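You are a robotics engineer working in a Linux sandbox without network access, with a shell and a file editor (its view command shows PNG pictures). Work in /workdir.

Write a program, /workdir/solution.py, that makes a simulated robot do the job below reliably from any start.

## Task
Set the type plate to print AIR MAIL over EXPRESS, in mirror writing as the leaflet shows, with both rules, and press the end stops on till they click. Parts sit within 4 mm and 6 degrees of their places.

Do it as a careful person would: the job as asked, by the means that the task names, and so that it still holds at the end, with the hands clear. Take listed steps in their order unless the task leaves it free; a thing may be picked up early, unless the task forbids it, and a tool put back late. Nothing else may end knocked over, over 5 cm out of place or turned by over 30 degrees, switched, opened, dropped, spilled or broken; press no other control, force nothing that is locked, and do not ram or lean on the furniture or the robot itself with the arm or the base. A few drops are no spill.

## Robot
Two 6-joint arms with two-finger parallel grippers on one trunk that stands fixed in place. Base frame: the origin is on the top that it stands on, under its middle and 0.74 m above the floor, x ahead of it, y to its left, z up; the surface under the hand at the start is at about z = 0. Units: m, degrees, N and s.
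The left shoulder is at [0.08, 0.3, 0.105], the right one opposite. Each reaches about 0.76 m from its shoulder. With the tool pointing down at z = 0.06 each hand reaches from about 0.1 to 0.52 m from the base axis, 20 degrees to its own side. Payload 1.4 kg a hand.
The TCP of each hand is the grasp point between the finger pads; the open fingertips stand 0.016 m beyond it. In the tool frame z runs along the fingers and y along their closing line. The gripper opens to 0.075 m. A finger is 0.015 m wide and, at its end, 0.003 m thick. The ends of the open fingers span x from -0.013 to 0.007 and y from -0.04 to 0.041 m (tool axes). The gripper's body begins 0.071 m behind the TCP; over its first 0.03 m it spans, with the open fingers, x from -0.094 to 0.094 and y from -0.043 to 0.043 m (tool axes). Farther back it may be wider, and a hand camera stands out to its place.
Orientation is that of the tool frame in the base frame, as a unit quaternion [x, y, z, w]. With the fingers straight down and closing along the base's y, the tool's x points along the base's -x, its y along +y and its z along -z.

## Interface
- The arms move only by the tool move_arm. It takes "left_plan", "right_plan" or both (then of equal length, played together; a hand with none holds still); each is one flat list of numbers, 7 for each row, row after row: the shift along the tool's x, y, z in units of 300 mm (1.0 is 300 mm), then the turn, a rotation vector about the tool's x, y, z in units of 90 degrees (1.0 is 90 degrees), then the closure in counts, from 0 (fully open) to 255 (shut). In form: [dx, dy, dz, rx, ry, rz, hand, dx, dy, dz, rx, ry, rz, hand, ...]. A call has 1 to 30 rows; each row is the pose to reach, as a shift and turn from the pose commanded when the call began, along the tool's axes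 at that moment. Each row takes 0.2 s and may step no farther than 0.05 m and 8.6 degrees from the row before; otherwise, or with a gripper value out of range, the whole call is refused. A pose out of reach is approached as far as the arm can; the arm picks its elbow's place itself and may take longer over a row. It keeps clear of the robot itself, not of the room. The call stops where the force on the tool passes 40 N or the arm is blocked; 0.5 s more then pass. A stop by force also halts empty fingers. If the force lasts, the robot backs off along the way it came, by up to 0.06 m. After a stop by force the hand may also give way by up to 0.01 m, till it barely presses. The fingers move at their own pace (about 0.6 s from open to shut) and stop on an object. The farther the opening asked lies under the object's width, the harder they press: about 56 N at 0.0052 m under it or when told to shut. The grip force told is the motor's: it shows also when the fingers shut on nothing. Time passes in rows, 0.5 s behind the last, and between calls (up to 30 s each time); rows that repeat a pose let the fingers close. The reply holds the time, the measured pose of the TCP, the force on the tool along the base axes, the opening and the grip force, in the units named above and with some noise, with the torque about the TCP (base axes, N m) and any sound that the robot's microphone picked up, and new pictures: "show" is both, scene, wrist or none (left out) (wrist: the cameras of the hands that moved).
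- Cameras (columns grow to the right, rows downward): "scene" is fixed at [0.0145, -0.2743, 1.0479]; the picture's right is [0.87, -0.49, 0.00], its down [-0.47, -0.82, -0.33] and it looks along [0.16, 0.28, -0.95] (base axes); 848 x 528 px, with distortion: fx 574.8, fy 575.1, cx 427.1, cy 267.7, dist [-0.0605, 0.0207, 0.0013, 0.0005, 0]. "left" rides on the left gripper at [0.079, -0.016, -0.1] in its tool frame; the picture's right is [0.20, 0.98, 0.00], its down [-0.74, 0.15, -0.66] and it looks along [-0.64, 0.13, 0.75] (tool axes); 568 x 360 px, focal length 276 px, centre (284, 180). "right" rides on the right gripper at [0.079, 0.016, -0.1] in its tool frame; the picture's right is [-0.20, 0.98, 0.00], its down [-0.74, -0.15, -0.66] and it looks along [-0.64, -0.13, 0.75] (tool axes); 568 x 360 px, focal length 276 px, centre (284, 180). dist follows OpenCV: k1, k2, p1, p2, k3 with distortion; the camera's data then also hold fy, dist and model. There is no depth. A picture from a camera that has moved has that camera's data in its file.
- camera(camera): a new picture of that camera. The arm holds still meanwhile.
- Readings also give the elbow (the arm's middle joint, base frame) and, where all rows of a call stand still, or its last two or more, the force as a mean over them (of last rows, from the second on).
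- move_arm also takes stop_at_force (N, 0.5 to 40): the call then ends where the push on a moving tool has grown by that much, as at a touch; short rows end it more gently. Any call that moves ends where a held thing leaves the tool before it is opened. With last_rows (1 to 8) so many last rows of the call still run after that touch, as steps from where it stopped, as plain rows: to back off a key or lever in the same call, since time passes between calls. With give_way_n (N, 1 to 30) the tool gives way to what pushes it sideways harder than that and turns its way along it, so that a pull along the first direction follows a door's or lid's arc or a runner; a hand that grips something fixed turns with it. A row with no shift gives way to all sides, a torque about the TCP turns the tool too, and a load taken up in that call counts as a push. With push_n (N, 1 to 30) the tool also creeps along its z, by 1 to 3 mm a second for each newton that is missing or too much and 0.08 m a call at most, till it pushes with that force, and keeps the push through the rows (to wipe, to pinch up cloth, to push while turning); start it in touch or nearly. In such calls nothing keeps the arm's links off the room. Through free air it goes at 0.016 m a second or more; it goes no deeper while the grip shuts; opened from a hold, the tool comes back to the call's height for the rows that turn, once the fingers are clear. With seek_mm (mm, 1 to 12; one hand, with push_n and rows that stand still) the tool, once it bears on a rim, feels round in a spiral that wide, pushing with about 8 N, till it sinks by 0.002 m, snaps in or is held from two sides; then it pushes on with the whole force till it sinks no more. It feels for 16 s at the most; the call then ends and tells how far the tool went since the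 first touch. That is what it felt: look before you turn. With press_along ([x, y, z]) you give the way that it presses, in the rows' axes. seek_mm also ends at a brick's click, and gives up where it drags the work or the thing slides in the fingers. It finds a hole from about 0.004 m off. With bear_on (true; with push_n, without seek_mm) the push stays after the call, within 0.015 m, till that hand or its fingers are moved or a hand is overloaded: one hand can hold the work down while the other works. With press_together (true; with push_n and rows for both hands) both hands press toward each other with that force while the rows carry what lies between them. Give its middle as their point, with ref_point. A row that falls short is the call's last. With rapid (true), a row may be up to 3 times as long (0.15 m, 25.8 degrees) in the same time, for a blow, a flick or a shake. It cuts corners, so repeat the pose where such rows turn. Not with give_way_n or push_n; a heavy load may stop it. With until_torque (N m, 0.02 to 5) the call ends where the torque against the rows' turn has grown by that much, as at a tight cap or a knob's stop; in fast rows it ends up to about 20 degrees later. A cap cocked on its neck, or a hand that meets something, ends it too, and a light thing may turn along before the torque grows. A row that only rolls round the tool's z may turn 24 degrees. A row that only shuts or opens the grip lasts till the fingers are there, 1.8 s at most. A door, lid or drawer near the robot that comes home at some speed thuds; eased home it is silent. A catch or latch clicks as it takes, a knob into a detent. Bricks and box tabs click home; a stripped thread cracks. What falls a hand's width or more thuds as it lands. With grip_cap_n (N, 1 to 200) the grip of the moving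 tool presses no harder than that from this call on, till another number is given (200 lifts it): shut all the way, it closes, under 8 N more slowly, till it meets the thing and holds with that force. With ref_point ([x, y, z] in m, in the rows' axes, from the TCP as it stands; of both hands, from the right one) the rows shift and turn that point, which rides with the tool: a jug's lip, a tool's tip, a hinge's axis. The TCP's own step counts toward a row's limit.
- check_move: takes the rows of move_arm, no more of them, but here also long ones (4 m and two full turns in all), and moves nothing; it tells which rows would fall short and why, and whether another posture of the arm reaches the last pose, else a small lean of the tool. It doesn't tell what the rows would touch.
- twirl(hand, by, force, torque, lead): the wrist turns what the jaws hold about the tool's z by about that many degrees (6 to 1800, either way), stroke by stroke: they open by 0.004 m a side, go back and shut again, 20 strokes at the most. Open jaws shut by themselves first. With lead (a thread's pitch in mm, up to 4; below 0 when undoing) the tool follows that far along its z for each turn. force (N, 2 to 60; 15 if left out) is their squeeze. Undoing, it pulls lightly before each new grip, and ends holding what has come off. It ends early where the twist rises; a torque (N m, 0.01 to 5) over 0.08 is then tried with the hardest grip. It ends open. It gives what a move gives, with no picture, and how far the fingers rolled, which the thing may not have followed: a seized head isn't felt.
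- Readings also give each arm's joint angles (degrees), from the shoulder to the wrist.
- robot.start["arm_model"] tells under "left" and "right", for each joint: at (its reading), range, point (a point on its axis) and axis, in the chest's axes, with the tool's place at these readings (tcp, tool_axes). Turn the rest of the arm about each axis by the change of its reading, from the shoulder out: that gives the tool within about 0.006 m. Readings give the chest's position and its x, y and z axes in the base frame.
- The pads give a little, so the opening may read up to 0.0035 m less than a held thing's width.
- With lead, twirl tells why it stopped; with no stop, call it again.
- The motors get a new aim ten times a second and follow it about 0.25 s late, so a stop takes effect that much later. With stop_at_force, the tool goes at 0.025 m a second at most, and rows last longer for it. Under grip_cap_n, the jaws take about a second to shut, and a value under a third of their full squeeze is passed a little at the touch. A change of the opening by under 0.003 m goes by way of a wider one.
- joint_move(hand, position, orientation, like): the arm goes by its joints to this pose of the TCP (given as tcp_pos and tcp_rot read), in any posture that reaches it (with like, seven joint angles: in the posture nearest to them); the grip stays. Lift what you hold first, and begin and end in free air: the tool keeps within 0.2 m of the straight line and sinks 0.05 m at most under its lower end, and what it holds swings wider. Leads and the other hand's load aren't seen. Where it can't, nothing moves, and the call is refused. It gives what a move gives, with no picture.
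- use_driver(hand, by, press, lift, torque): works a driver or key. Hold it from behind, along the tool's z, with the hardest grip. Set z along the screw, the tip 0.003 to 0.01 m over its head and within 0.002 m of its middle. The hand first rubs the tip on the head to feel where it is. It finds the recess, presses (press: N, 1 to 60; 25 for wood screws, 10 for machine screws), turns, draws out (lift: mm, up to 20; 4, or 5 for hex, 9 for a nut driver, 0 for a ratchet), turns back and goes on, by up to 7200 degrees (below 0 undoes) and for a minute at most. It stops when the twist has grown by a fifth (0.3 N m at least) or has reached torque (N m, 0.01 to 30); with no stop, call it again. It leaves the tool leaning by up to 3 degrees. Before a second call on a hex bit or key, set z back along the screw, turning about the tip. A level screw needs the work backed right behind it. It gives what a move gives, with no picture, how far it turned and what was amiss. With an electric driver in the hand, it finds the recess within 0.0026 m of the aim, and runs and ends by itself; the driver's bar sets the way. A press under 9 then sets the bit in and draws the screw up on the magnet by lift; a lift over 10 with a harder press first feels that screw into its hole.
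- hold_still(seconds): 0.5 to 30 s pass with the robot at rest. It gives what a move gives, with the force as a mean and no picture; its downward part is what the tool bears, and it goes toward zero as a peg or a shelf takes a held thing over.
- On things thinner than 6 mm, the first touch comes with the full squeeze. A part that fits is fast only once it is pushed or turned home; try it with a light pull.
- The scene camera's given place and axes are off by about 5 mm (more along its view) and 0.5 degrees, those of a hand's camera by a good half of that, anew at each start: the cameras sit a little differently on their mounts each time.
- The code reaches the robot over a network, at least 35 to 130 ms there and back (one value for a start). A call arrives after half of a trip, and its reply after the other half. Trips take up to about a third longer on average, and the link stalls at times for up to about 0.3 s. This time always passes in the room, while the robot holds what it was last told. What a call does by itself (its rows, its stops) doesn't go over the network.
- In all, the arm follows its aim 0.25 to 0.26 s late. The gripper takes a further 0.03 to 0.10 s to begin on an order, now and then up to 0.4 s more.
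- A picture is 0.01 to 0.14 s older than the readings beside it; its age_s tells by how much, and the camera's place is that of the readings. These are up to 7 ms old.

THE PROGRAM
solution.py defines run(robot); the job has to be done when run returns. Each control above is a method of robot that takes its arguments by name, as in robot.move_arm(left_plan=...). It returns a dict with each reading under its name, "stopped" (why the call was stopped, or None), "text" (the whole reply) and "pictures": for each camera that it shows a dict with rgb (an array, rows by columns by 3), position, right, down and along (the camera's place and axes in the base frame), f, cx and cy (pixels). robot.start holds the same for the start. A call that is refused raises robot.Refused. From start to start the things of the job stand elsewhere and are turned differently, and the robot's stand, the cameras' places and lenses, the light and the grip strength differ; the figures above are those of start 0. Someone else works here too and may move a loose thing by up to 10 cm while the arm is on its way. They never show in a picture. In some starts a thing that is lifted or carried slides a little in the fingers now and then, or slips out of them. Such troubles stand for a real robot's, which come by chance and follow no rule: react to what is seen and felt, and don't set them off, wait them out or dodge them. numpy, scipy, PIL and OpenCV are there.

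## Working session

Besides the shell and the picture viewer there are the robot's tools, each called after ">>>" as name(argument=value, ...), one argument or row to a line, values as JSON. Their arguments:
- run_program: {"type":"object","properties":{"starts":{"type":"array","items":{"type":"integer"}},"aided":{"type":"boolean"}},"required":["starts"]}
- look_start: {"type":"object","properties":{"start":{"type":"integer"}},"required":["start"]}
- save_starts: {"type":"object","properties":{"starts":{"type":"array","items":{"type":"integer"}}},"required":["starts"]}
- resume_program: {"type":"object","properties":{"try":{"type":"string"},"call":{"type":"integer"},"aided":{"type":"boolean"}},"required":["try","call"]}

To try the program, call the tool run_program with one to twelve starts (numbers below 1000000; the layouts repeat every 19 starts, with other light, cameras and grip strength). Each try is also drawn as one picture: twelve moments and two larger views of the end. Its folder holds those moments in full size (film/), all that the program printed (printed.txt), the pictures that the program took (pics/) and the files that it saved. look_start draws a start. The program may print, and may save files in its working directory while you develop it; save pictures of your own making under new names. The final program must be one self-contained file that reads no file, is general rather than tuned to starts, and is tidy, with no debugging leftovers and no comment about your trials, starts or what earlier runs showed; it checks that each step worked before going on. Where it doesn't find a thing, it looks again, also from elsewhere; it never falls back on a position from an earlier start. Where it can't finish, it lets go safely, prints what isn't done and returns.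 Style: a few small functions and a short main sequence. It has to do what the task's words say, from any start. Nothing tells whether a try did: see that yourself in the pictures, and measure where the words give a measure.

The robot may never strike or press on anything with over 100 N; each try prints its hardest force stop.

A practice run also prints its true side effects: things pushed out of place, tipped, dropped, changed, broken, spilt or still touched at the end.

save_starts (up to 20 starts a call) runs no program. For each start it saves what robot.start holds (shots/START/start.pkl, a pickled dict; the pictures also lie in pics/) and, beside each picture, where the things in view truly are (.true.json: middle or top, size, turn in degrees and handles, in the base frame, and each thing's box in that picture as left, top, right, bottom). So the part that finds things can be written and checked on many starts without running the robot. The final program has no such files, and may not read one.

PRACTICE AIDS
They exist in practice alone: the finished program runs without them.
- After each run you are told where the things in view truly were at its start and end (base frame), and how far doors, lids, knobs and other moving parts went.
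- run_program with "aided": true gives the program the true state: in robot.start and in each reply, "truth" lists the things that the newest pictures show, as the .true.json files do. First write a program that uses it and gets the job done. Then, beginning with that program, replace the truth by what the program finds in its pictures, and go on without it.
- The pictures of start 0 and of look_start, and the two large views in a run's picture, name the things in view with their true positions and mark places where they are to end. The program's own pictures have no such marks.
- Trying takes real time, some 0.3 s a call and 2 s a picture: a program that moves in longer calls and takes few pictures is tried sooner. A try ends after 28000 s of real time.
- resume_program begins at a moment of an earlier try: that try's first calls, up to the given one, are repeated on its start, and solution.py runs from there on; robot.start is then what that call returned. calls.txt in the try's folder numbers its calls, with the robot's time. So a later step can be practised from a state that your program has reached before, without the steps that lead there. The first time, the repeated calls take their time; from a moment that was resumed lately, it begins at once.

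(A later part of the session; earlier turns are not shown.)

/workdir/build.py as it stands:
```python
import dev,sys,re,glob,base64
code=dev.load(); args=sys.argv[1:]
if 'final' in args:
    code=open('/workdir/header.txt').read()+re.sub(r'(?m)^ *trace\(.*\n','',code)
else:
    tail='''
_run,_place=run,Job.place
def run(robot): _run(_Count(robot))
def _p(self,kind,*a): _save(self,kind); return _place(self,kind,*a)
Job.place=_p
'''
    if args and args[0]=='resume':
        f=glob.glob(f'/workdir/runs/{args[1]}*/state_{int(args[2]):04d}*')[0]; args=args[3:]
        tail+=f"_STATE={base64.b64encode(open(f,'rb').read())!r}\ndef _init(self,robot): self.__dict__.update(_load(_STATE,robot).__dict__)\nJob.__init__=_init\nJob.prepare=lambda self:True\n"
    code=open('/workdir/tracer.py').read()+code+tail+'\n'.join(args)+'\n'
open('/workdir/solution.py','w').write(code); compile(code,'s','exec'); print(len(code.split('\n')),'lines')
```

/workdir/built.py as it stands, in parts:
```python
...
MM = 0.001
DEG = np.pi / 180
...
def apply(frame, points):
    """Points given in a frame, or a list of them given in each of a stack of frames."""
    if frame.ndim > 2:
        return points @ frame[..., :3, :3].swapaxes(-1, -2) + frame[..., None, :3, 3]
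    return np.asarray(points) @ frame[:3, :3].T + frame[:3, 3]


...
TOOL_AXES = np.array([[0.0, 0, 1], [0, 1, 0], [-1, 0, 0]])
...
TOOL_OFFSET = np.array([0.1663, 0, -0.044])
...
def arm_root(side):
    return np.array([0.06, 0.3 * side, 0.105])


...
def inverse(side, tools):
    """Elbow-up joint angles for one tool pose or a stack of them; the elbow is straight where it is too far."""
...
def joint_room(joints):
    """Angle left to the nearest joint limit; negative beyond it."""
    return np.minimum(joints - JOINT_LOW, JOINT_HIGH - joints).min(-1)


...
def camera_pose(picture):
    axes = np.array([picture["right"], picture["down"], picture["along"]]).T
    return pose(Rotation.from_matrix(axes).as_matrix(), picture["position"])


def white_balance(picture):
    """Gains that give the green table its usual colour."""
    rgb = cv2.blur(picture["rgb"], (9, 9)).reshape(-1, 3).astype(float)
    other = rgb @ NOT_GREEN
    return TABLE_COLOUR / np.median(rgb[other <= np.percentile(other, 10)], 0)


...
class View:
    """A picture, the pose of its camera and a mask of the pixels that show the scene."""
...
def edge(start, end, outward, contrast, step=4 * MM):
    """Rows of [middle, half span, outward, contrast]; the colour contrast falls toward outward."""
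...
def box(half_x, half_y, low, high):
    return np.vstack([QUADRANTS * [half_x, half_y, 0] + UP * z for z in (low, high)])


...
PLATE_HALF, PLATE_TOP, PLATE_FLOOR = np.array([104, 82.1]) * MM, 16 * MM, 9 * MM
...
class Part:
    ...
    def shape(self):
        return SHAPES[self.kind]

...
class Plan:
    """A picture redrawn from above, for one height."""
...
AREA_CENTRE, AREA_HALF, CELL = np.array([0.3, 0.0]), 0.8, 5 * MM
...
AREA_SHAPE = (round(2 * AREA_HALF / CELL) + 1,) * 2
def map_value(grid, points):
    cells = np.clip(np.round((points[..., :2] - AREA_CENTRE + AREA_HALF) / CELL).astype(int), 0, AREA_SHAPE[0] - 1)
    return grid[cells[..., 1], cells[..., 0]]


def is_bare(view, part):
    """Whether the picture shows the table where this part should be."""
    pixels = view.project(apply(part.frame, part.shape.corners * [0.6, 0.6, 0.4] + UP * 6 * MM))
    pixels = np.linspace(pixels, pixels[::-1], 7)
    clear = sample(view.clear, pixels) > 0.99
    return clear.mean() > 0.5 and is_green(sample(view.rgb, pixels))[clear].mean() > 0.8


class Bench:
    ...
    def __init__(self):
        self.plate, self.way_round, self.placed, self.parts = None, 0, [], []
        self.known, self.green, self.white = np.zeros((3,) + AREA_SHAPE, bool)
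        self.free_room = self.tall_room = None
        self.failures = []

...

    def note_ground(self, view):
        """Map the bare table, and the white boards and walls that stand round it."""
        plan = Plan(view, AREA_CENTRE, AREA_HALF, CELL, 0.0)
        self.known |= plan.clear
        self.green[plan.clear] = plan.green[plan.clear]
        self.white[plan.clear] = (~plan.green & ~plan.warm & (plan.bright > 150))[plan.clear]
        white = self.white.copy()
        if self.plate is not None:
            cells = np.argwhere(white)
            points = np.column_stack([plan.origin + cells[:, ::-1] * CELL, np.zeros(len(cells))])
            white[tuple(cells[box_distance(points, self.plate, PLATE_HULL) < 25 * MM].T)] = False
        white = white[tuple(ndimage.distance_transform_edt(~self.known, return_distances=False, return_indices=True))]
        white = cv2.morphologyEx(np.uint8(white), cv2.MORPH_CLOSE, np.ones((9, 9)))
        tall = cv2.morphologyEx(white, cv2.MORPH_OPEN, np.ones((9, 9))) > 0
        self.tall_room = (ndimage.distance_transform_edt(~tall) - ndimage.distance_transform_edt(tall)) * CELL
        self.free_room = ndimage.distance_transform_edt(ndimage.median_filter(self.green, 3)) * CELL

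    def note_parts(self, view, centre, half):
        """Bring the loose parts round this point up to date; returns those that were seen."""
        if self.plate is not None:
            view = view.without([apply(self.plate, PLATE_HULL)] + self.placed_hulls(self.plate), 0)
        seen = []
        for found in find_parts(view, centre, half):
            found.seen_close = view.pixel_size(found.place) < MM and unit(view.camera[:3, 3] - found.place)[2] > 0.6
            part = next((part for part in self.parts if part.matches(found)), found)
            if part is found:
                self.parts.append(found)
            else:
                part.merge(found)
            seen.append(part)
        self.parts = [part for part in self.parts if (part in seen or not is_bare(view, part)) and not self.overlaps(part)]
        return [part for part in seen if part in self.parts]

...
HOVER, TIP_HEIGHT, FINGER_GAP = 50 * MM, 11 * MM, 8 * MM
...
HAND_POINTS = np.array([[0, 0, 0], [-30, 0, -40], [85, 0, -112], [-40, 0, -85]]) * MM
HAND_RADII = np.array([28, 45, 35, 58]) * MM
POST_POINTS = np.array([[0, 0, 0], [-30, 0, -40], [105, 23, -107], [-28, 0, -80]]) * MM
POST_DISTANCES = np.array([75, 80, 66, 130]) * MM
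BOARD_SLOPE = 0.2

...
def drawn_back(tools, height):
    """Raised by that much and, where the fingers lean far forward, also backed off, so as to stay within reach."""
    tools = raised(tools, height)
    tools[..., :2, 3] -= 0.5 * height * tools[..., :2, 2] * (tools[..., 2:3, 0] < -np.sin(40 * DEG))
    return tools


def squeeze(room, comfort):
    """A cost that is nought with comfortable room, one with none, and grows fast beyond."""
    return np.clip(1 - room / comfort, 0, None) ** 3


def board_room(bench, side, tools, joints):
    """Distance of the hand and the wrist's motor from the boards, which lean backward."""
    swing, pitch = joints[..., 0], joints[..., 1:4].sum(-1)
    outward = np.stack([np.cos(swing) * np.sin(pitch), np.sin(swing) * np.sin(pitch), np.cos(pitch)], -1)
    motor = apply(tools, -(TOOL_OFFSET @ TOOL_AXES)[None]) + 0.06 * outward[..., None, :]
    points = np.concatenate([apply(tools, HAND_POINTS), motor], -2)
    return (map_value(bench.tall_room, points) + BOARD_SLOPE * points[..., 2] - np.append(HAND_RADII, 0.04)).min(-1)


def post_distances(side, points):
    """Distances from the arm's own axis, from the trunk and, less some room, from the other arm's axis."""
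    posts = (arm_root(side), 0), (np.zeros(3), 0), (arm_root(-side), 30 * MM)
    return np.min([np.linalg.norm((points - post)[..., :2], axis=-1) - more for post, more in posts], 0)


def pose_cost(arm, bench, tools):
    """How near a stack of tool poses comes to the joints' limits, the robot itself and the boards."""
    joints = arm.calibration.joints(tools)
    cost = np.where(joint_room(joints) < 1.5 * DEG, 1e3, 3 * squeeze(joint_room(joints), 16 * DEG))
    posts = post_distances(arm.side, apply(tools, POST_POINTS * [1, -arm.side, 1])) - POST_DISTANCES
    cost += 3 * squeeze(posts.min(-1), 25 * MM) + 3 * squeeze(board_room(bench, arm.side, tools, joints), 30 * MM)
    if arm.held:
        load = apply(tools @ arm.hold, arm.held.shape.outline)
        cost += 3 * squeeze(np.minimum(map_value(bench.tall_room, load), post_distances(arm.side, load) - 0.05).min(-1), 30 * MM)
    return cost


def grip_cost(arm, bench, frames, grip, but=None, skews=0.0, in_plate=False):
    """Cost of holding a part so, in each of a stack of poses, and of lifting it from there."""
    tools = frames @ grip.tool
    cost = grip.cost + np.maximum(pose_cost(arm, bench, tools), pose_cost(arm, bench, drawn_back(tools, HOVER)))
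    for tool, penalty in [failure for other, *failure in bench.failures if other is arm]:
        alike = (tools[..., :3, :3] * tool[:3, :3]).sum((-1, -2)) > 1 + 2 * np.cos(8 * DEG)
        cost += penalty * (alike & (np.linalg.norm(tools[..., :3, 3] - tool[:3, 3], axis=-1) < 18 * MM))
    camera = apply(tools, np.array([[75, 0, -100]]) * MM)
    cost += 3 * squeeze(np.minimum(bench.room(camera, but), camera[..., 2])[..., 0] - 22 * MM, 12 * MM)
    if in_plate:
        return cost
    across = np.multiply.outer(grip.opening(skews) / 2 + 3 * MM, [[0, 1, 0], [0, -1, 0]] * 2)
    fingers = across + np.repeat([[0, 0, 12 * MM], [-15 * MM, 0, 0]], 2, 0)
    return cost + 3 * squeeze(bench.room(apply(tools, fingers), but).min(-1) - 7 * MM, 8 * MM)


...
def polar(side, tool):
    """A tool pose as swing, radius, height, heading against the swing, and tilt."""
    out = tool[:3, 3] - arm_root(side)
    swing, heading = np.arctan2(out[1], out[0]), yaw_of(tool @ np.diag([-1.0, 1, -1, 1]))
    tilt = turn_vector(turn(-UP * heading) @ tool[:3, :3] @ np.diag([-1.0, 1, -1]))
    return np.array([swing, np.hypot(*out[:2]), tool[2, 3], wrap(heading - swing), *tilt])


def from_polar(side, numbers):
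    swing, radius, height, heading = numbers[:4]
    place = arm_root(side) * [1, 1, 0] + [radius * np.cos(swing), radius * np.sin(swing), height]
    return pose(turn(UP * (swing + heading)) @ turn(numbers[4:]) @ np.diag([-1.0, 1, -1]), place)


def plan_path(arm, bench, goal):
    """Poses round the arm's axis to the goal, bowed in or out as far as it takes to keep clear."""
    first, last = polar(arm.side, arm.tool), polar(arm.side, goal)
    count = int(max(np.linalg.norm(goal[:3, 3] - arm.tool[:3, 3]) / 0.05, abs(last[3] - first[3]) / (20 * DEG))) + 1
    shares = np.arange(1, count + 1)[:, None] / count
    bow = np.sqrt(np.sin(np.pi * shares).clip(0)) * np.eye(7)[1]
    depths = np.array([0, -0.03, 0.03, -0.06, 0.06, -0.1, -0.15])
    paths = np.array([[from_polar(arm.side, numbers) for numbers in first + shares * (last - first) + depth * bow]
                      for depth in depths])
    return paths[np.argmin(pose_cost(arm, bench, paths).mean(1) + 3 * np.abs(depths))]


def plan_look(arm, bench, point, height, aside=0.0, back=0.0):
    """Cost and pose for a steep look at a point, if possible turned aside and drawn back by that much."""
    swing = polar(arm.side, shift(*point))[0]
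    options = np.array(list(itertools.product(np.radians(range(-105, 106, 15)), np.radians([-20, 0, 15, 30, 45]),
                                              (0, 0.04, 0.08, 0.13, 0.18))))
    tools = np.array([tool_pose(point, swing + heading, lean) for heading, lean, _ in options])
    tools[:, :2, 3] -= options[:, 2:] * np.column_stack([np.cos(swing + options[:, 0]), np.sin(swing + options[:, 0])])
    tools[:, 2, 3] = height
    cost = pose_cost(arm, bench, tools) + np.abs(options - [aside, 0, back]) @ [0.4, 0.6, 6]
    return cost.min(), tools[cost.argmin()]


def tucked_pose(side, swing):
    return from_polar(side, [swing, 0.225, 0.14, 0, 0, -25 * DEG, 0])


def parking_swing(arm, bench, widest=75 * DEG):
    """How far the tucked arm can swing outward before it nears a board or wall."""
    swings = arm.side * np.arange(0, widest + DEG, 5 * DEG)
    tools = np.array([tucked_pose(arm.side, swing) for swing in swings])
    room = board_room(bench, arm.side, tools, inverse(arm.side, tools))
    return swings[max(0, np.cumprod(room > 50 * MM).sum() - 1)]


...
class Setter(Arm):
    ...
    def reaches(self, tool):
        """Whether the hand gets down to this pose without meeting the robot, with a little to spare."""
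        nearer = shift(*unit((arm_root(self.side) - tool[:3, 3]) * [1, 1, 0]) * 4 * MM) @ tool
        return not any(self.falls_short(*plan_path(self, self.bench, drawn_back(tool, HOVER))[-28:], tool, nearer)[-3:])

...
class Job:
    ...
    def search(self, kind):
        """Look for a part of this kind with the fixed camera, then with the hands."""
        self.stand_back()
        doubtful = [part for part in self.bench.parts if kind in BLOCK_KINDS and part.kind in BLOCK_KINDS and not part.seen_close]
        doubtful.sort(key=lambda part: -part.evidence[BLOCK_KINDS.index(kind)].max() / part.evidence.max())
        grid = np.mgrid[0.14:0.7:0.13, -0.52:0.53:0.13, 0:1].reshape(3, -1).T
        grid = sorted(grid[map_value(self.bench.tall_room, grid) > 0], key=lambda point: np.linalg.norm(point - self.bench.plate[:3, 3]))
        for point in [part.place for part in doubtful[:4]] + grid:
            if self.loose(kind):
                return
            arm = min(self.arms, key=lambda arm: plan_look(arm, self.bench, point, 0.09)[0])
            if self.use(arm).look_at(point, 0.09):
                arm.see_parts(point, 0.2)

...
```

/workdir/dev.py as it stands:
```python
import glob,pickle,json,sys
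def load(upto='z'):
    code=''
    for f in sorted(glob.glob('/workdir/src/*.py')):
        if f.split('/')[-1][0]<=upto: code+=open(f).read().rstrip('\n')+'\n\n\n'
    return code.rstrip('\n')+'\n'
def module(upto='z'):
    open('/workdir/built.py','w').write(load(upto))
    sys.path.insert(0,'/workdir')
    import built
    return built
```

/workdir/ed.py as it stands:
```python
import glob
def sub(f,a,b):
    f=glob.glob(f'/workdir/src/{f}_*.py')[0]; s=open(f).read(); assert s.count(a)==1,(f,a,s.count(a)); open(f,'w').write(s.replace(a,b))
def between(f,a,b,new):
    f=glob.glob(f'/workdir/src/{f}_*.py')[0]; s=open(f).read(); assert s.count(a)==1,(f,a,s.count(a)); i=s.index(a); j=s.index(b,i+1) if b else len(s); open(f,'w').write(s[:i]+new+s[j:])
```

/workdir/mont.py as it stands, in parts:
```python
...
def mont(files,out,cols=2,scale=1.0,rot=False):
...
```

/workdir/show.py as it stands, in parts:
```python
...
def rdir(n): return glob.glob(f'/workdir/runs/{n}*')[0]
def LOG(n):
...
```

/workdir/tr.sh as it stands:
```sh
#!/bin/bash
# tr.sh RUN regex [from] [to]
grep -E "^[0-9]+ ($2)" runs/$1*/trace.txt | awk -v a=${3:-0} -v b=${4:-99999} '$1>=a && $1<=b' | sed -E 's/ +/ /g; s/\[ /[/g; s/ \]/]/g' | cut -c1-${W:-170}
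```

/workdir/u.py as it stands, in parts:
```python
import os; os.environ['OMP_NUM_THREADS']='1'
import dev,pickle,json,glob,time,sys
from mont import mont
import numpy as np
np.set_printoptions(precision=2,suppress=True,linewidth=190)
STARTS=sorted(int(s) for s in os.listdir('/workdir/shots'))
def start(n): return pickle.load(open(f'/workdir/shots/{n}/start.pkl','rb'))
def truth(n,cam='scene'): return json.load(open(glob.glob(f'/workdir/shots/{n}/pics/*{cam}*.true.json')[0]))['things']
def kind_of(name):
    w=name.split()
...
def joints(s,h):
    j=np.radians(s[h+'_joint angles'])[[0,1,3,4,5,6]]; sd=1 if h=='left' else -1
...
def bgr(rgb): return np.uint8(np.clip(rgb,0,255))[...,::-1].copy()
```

View /workdir/runs/034_start11/film.png

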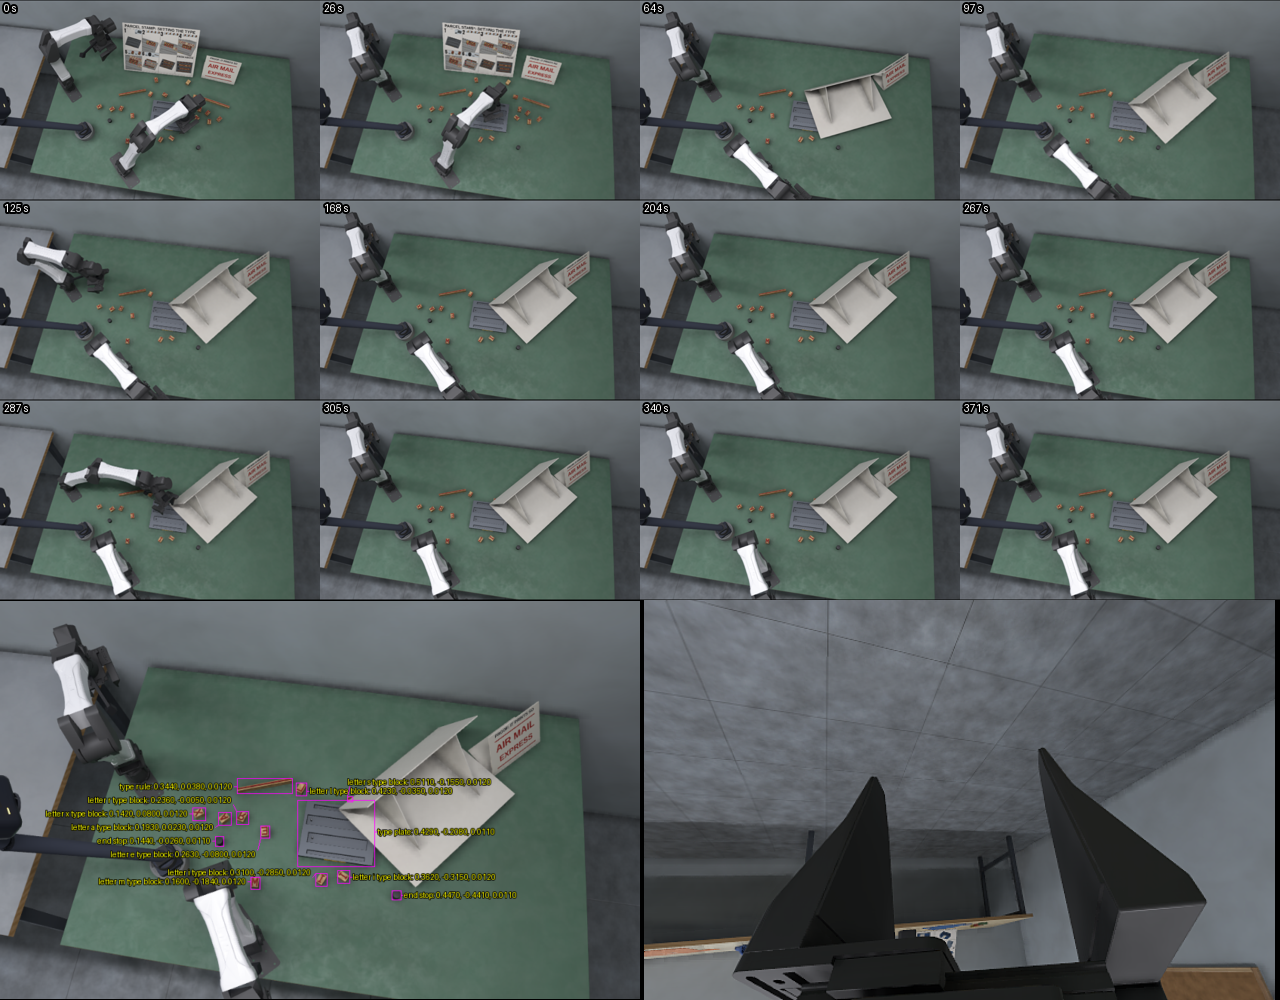

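```bash
cd /workdir && W=260 ./tr.sh 034_start11 "." 0 14; head -30 runs/034_start11/texts.txt | cut -c1-200; ls runs/034_start11/pics | grep png | head -12
```

```text
0 survey plate None A(0.599,-0.289,-60) A(0.200,0.013,95) E(0.620,-0.332,100) E(0.271,-0.090,-30) I(0.368,-0.323,20) L(0.430,-0.045,-65) R(0.244,-0.015,120) R(0.511,0.009,155) S(0.648,-0.399,95) S(0.494,-0.099,20) T(0.594,-0.376,-40) X(0.150,0.069,80) blank(0.
1 survey plate (0.437,-0.215,135) A(0.200,0.013,95) A(0.552,-0.317,5) E(0.620,-0.332,100) E(0.271,-0.090,-30) I(0.368,-0.323,20) L(0.430,-0.045,-65) N(0.598,-0.288,-50) P(0.628,-0.215,-140) R(0.244,-0.015,120) R(0.510,0.009,155) S(0.648,-0.399,95) S(0.494,-0.0
2 survey plate (0.438,-0.214,135) A(0.200,0.013,95) A(0.552,-0.317,5) E(0.620,-0.332,100) E(0.271,-0.090,-30) I(0.368,-0.323,20) I(0.316,-0.293,110) L(0.430,-0.045,-65) M(0.167,-0.192,-40) N(0.598,-0.288,-50) P(0.628,-0.215,-140) R(0.244,-0.015,120) R(0.510,0.
3 way round R t=20.1 [(176, 0.85), (204, 0.98)]
4 plate R t=20.1 204 0.98 0.97 [-13.8 3. -2. 1.2 0.1 -1.3]
5 way round R t=22.6 [(212, 0.94), (193, 0.85)]
6 plate R t=22.6 212 0.94 0.87 [-0.5 -0.8 -0.8 -0.1 -0.1 0.]
7 way round R t=26.4 [(148, 0.97), (115, 0.77)]
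8 plate R t=26.4 148 0.97 0.96 [1.3 -0.3 0.4 0.2 -0.1 -0.4]
9 way round L t=41.5 [(22, 0.1), (23, 0.1)]
10 way round L t=43.8 [(63, 0.32), (65, 0.33)]
11 way round L t=47.2 [(88, 0.46), (89, 0.46)]
12 way round L t=49.9 [(40, 0.21), (40, 0.22)]
13 way round L t=52.1 [(18, 0.1), (21, 0.13)]
14 setback the plate is not where it was
1 #1 joint_move time_s: 1.9
2 #1 move_arm time_s: 3.3 | left joints allow a turn about the tool's z of: [130.0, -130.0]
3 #1 joint_move time_s: 4.1
4 #1 move_arm time_s: 5.5 | right joints allow a turn about the tool's z of: [130.0, -130.0]
5 #1 camera taken
6 #2 move_arm time_s: 7.3 | left joints allow a turn about the tool's z of: [130.0, -130.0]
7 #2 move_arm time_s: 10.4 | left joints allow a turn about the tool's z of: [130.0, -130.0]
8 #2 move_arm time_s: 11.2 | right joints allow a turn about the tool's z of: [130.0, -130.0]
9 #2 move_arm time_s: 14.3 | right joints allow a turn about the tool's z of: [130.0, -130.0]
10 #2 camera taken
11 #3 move_arm time_s: 20.1 | right joints allow a turn about the tool's z of: [120.0, -120.0]
12 #5 move_arm time_s: 22.6 | right joints allow a turn about the tool's z of: [150.0, -90.0]
13 #7 move_arm time_s: 26.4 | right joints allow a turn about the tool's z of: [80.0, -160.0]
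14 #9 move_arm time_s: 28.4 | right joints allow a turn about the tool's z of: [120.0, -130.0]
15 #9 move_arm time_s: 31.8 | right joints allow a turn about the tool's z of: [130.0, -130.0]
16 #9 move_arm time_s: 38.5 | left joints allow a turn about the tool's z of: [120.0, -120.0]
17 #9 move_arm time_s: 41.5 | left joints allow a turn about the tool's z of: [120.0, -120.0]
18 #10 move_arm time_s: 43.8 | left joints allow a turn about the tool's z of: [150.0, -90.0]
19 #11 move_arm time_s: 47.2 | left joints allow a turn about the tool's z of: [90.0, -150.0]
20 #12 move_arm time_s: 49.9 | left joints allow a turn about the tool's z of: [130.0, -100.0]
21 #13 move_arm time_s: 52.1 | left joints allow a turn about the tool's z of: [100.0, -130.0]
22 #15 move_arm time_s: 56.2 | left joints allow a turn about the tool's z of: [130.0, -130.0]
23 #15 move_arm time_s: 61.6 | left joints allow a turn about the tool's z of: [130.0, -130.0]
24 #15 camera taken
25 #16 move_arm time_s: 63.2 | left joints allow a turn about the tool's z of: [130.0, -130.0]
26 #16 move_arm time_s: 64.0 | right joints allow a turn about the tool's z of: [130.0, -130.0]
27 #16 camera taken
28 #17 camera taken
29 #18 move_arm time_s: 72.3 | left joints allow a turn about the tool's z of: [120.0, -120.0]
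30 #18 move_arm time_s: 75.5 | left joints allow a turn about the tool's z of: [120.0, -120.0]
000_left.png
000_right.png
000_scene.png
006_scene.png
012_scene.png
013_right.png
015_right.png
016_right.png
023_left.png
024_left.png
026_left.png
027_left.png
```

```bash
cd /workdir && cat > t57.py <<'E'
from show import *
ims=[]
for run in sys.argv[1:]:
    L=LOG(run); e=L[2]; d=rdir(run)
    S=sorted(glob.glob(d+'/pics/*scene.png'))[2]; m=json.load(open(S[:-4]+'.json')); m['rgb']=cv2.imread(S)[...,::-1]; v=View(m,camera_pose(m))
    p=Plan(v,AREA_CENTRE,AREA_HALF,CELL/2,0.); im=bgr(p.rgb*1.2)
    tall=cv2.resize(np.float32(e['tall']),im.shape[:2]); cs,_=cv2.findContours(np.uint8(tall<0),1,1); cv2.drawContours(im,cs,-1,(0,0,255),1)
    px=lambda q: tuple(np.int32((q[:2]-p.origin)/p.step).tolist())
    class R: pass
    r=R(); r.start=start(int(run.split('start')[1])); j=Job(r); b=j.bench; b.tall_room=e['tall']/1000.; a=j.arms[0]
    a.joints=inverse(1,tucked_pose(1,parking_swing(a,b))); c,goal=plan_look(a,b,e['plate'][:3,3],.11,0,.04); path=plan_path(a,b,goal)
    print(c,pose_cost(a,b,path).round(1),(board_room(b,1,path,inverse(1,path))*1000).round())
    for T in path: cv2.circle(im,px(T[:3,3]),3,(255,0,0),-1)
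    for s in (1,-1): cv2.circle(im,px(arm_root(s)),5,(0,255,255),-1)
    ims.append(cv2.rotate(im[::-1].copy(),cv2.ROTATE_90_COUNTERCLOCKWISE))
mont(ims,'v/m.png',2)
E
python3 t57.py 034_start11 034_start6
```

```text
0.47123889803846897 [0.1 0.  0.  0.  0.  0.  0.  0.  0.  5.2 0.  0.  0.  0.  0.  0. ] [369. 336. 304. 267. 225. 181. 128.  80.  27.  -6.  30.  37.  63.  89. 151. 233.]
0.47123889803846897 [3.4 2.  0.4 0.  0.  0.  0.  0.  0.  1.  0.  0.  0.  0.  0.  0. ] [330. 311. 281. 248. 207. 166. 124.  79.  30.   9.  42.  37.  53.  75. 137. 217.]
```

View /workdir/v/m.png

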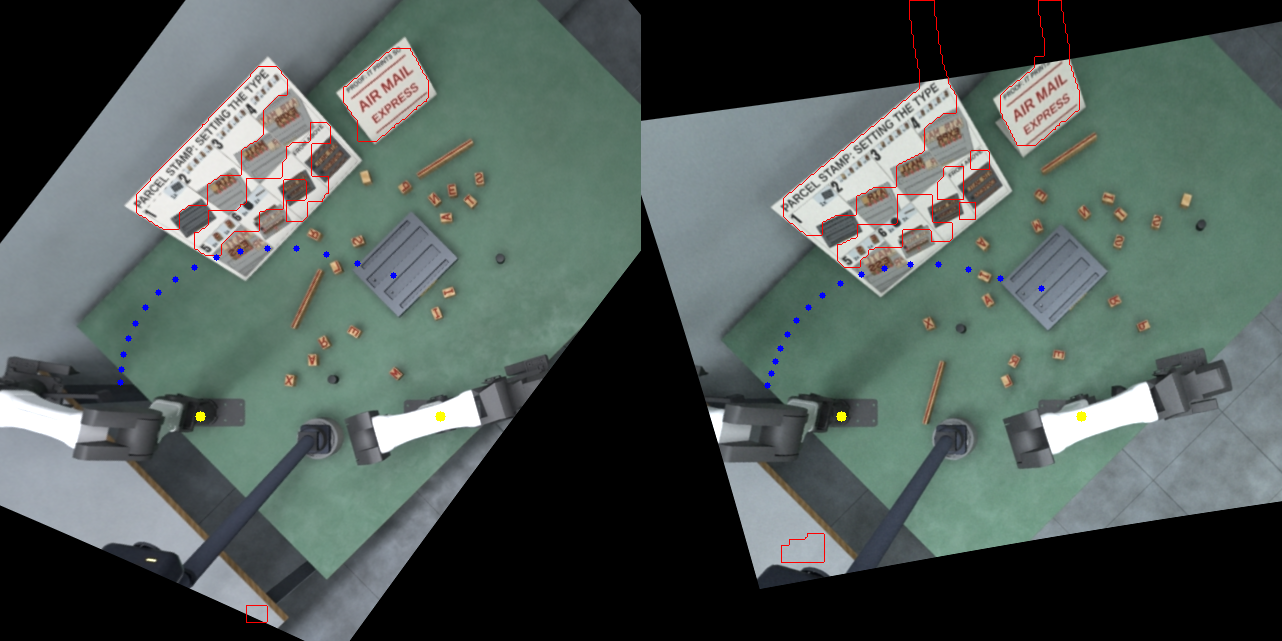

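```bash
cd /workdir && cat > /tmp/p2.py <<'E'
from ed import *
between('h','    def note_ground','    def note_parts','''    def note_ground(self, view):
        """Map the bare table, where it ends, and the white boards that stand on it."""
        plan = Plan(view, AREA_CENTRE, AREA_HALF, CELL, 0.0)
        self.known |= plan.clear
        self.green[plan.clear] = plan.green[plan.clear]
        self.white[plan.clear] = (~plan.green & ~plan.warm & (plan.bright > 140))[plan.clear]
        nearest = tuple(ndimage.distance_transform_edt(~self.known, return_distances=False, return_indices=True))
        table = np.uint8(self.green[nearest])
        if self.plate is not None:
            corners = apply(self.plate, box(*PLATE_HALF + 25 * MM, 0, 0))[:4, :2]
            cv2.fillConvexPoly(table, np.int32((corners - plan.origin) / CELL), 1)
        beyond = cv2.morphologyEx(1 - table, cv2.MORPH_OPEN, cv2.getStructuringElement(cv2.MORPH_ELLIPSE, (11, 11))) > 0
        white, boards = np.uint8(self.white & beyond), np.zeros(AREA_SHAPE, np.uint8)
        for outline in cv2.findContours(cv2.dilate(white, np.ones((3, 3))), cv2.RETR_EXTERNAL, cv2.CHAIN_APPROX_SIMPLE)[0]:
            if cv2.contourArea(outline) * CELL ** 2 > 0.006:
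                cv2.fillConvexPoly(boards, cv2.convexHull(outline), 1)
        self.tall_room, self.table_room = distance_from(beyond & (boards > 0)[nearest]), distance_from(beyond)
        self.free_room = distance_from(~ndimage.median_filter(self.green, 3))

''')
sub('h','''def is_bare''','''def distance_from(mask):
    """Each cell's distance from a region of the map; negative inside it."""
    return (ndimage.distance_transform_edt(~mask) - ndimage.distance_transform_edt(mask)) * CELL if mask.any() else 1.0 + mask


def is_bare''')
sub('h','self.free_room = self.tall_room = None','self.free_room = self.tall_room = self.table_room = None')
between('i','def board_room','def post_distances','''def arm_balls(side, tools, joints):
    """Middles and radii of balls round the hand, the wrist's motor and the forearm."""
    swing, pitch = joints[..., 0], joints[..., 1:4].sum(-1)
    outward = np.stack([np.cos(swing) * np.sin(pitch), np.sin(swing) * np.sin(pitch), np.cos(pitch)], -1)
    wrist = apply(tools, -(TOOL_OFFSET @ TOOL_AXES)[None])
    forearm = wrist + (arm_root(side) - wrist) * [[0.2, 0.2, 0], [0.4, 0.4, 0]]
    points = np.concatenate([apply(tools, HAND_POINTS), wrist + 0.06 * outward[..., None, :], forearm], -2)
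    return points, np.append(HAND_RADII, [0.04] * 3)


def board_room(bench, points, radii):
    """Distance of some balls from the boards, which lean backward."""
    return (map_value(bench.tall_room, points) + BOARD_SLOPE * points[..., 2] - radii).min(-1)


''')
between('i','def pose_cost','def grip_cost','''def pose_cost(arm, bench, tools, board_comfort=30 * MM):
    """How near a stack of tool poses comes to the joints' limits, the robot itself, the boards and the table's edge."""
    joints = arm.calibration.joints(tools)
    cost = np.where(joint_room(joints) < 1.5 * DEG, 1e3, 3 * squeeze(joint_room(joints), 16 * DEG))
    posts = post_distances(arm.side, apply(tools, POST_POINTS * [1, -arm.side, 1])) - POST_DISTANCES
    points, radii = arm_balls(arm.side, tools, joints)
    if arm.held:
        load = apply(tools @ arm.hold, arm.held.shape.outline)
        posts = np.concatenate([posts, post_distances(arm.side, load) - 55 * MM], -1)
        points, radii = np.concatenate([points, load], -2), np.append(radii, np.zeros(load.shape[-2]))
    overhang = np.minimum(radii - map_value(bench.table_room, points), post_distances(arm.side, points) + radii - TUCKED_REACH)
    cost += 1.5 * np.clip(overhang.max(-1) / (30 * MM), 0, 1)
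    return cost + 3 * squeeze(posts.min(-1), 25 * MM) + 3 * squeeze(board_room(bench, points, radii), board_comfort)


''')
sub('i','BOARD_SLOPE = 0.2','BOARD_SLOPE, TUCKED_REACH = 0.15, 0.29')
between('i','def plan_path','def plan_look','''def follow(side, route):
    """Closely spaced poses along a route that is given in polar numbers."""
    poses = []
    for a, b in zip(route, route[1:]):
        change = b - a
        length = np.linalg.norm(change[:3] * [max(a[1], b[1]), 1, 1])
        count = int(max(length / (29 * MM), np.linalg.norm([change[0] + change[3], *change[4:]]) / (7.2 * DEG))) + 1
        poses += [from_polar(side, a + change * (k + 1) / count) for k in range(count)]
    return np.array(poses)


def plan_path(arm, bench, goal):
    """Poses round the arm's axis to the goal, drawn in or out for the swing as far as it takes to keep clear."""
    first, last = polar(arm.side, arm.tool), polar(arm.side, goal)
    paths = [follow(arm.side, [first, last])]
    if pose_cost(arm, bench, paths[0], 90 * MM).max() < 0.3:
        return paths[0]
    for radius, shares in itertools.product((0.225, 0.28, 0.34, 0.42), ([0, 1], [0, 0.7], [0.3, 1], [0.3, 0.7])):
        corners = first + np.outer(shares, last - first)
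        corners[:, 1], corners[:, 5] = radius, corners[:, 5].clip(-30 * DEG, 0)
        paths.append(follow(arm.side, [first, *corners, last]))
    return min(paths, key=lambda path: (pose_cost(arm, bench, path) + 0.3 * pose_cost(arm, bench, path, 90 * MM) + 0.08).sum())


''')
sub('i','board_room(bench, arm.side, tools, inverse(arm.side, tools))','board_room(bench, *arm_balls(arm.side, tools, inverse(arm.side, tools)))')
sub('j','drawn_back(tool, HOVER))[-28:], tool','drawn_back(tool, HOVER))[::-3][::-1], tool')
sub('k','grid[map_value(self.bench.tall_room, grid) > 0]','grid[map_value(self.bench.table_room, grid) > 0]')
E
python3 /tmp/p2.py && cat > t58.py <<'E'
from show import *
ims=[]
for n in map(int,sys.argv[1:]):
    class R: pass
    r=R(); r.start=start(n); j=Job(r); b=j.bench; m=r.start['pictures']['scene']; v=View(m,camera_pose(m),white_balance(m))
    p=Plan(v,AREA_CENTRE,AREA_HALF,CELL,0.); im=bgr(p.rgb)
    for g,c in ((b.table_room,(0,255,255)),(b.tall_room,(0,0,255))): cv2.drawContours(im,cv2.findContours(np.uint8(g<0),1,1)[0],-1,c,1)
    px=lambda q: tuple(np.int32((q[:2]-p.origin)/p.step).tolist()); tp=truth(n)[0]; out=[]
    for a in j.arms:
        sw=parking_swing(a,b); a.joints=inverse(a.side,tucked_pose(a.side,sw)); c,goal=plan_look(a,b,np.array(tp['centre']),.11,0,.04); t=time.time(); path=plan_path(a,b,goal)
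        out.append(f"park {sw/DEG:.0f} look {c:.1f} n {len(path)} max {pose_cost(a,b,path).max():.1f} room {board_room(b,*arm_balls(a.side,path,inverse(a.side,path))).min()*1000:.0f} {time.time()-t:.2f}s")
        for T in path: cv2.circle(im,px(T[:3,3]),1,(255,0,0),-1)
    print(n,*out,sep=' | ')
    im=cv2.rotate(im[::-1].copy(),cv2.ROTATE_90_COUNTERCLOCKWISE)[:290]; cv2.putText(im,str(n),(5,15),0,.5,(0,255,255)); ims.append(im)
mont(ims,'v/m.png',5)
E
python3 t58.py $(seq 0 19)
```

```text
0 | park 75 look 0.2 n 27 max 0.0 room 148 0.00s | park -75 look 0.2 n 23 max 0.0 room 204 0.03s
1 | park 75 look 0.2 n 25 max 0.7 room 217 0.03s | park -75 look 0.2 n 21 max 0.5 room 236 0.03s
2 | park 75 look 0.8 n 23 max 0.0 room 221 0.04s | park -75 look 0.8 n 23 max 0.0 room 262 0.03s
3 | park 75 look 0.2 n 25 max 0.8 room 244 0.03s | park -75 look 0.2 n 22 max 0.7 room 261 0.03s
4 | park 75 look 0.2 n 23 max 0.0 room 208 0.03s | park -75 look 0.2 n 27 max 0.0 room 161 0.00s
5 | park 75 look 0.2 n 23 max 0.9 room 220 0.03s | park -75 look 0.2 n 23 max 0.0 room 213 0.03s
6 | park 75 look 0.5 n 33 max 0.1 room 68 0.04s | park -75 look 0.1 n 15 max 0.8 room 193 0.03s
7 | park 75 look 0.2 n 25 max 0.8 room 267 0.03s | park -75 look 0.2 n 25 max 0.0 room 201 0.00s
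8 | park 75 look 0.2 n 26 max 0.7 room 210 0.03s | park -75 look 0.2 n 22 max 0.7 room 211 0.03s
9 | park 75 look 0.0 n 14 max 0.0 room 186 0.00s | park -75 look 0.5 n 35 max 0.1 room 225 0.04s
10 | park 75 look 0.2 n 24 max 0.8 room 232 0.03s | park -75 look 0.2 n 24 max 0.8 room 232 0.03s
11 | park 75 look 1.1 n 27 max 0.5 room 97 0.04s | park -75 look 0.8 n 16 max 0.3 room 344 0.03s
12 | park 75 look 0.2 n 21 max 0.0 room 220 0.03s | park -75 look 0.2 n 26 max 0.8 room 225 0.03s
13 | park 75 look 0.3 n 29 max 0.0 room 204 0.03s | park -75 look 0.2 n 19 max 0.8 room 210 0.03s
14 | park 75 look 1.2 n 27 max 0.1 room 75 0.03s | park -75 look 1.1 n 17 max 0.0 room 337 0.00s
15 | park 75 look 0.7 n 33 max 0.3 room 166 0.04s | park -75 look 0.7 n 12 max 0.1 room 277 0.00s
16 | park 0 look 0.2 n 13 max 3.0 room 1 0.02s | park -75 look 0.3 n 26 max 0.1 room 263 0.03s
17 | park 75 look 0.2 n 26 max 0.7 room 303 0.03s | park -75 look 0.0 n 19 max 1.5 room 284 0.03s
18 | park 75 look 1.2 n 27 max 0.0 room 43 0.03s | park -75 look 1.0 n 20 max 0.5 room 344 0.03s
19 | park 75 look 0.2 n 23 max 0.5 room 220 0.03s | park -75 look 0.2 n 27 max 0.0 room 167 0.00s
```

View /workdir/v/m.png

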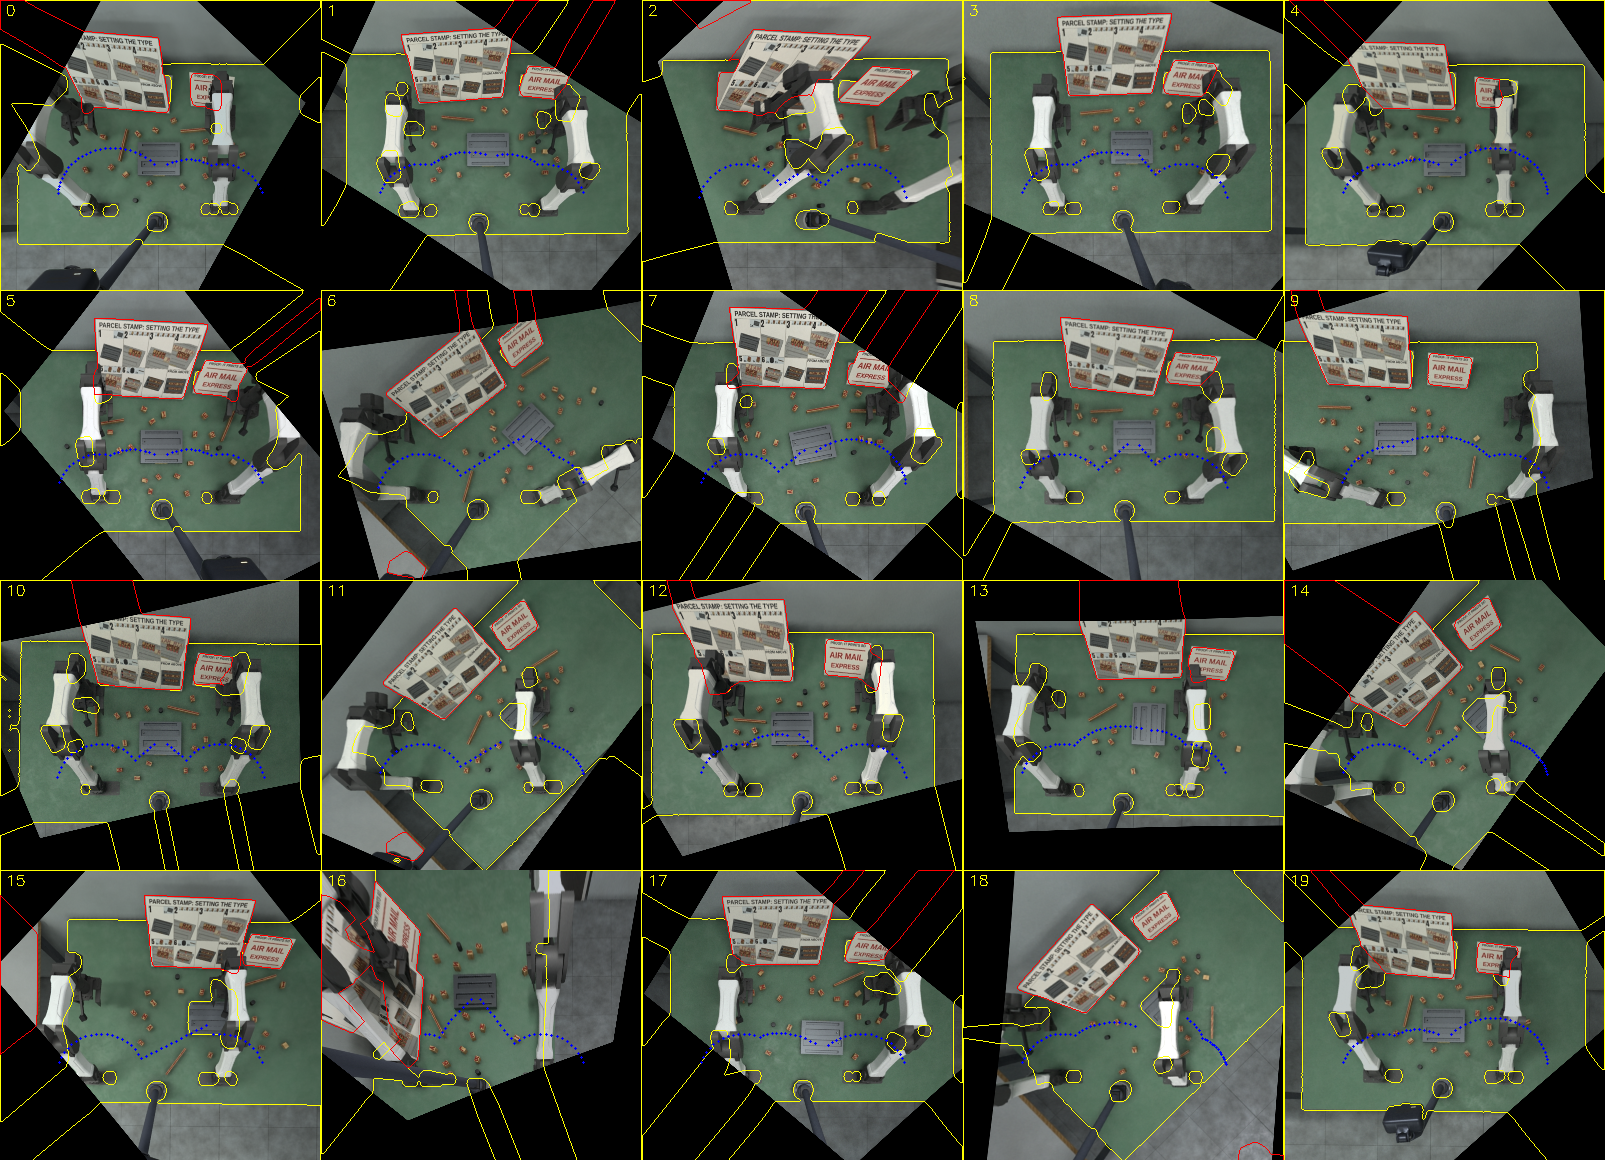

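```bash
cd /workdir && python3 build.py
```

```text
1775 lines
```

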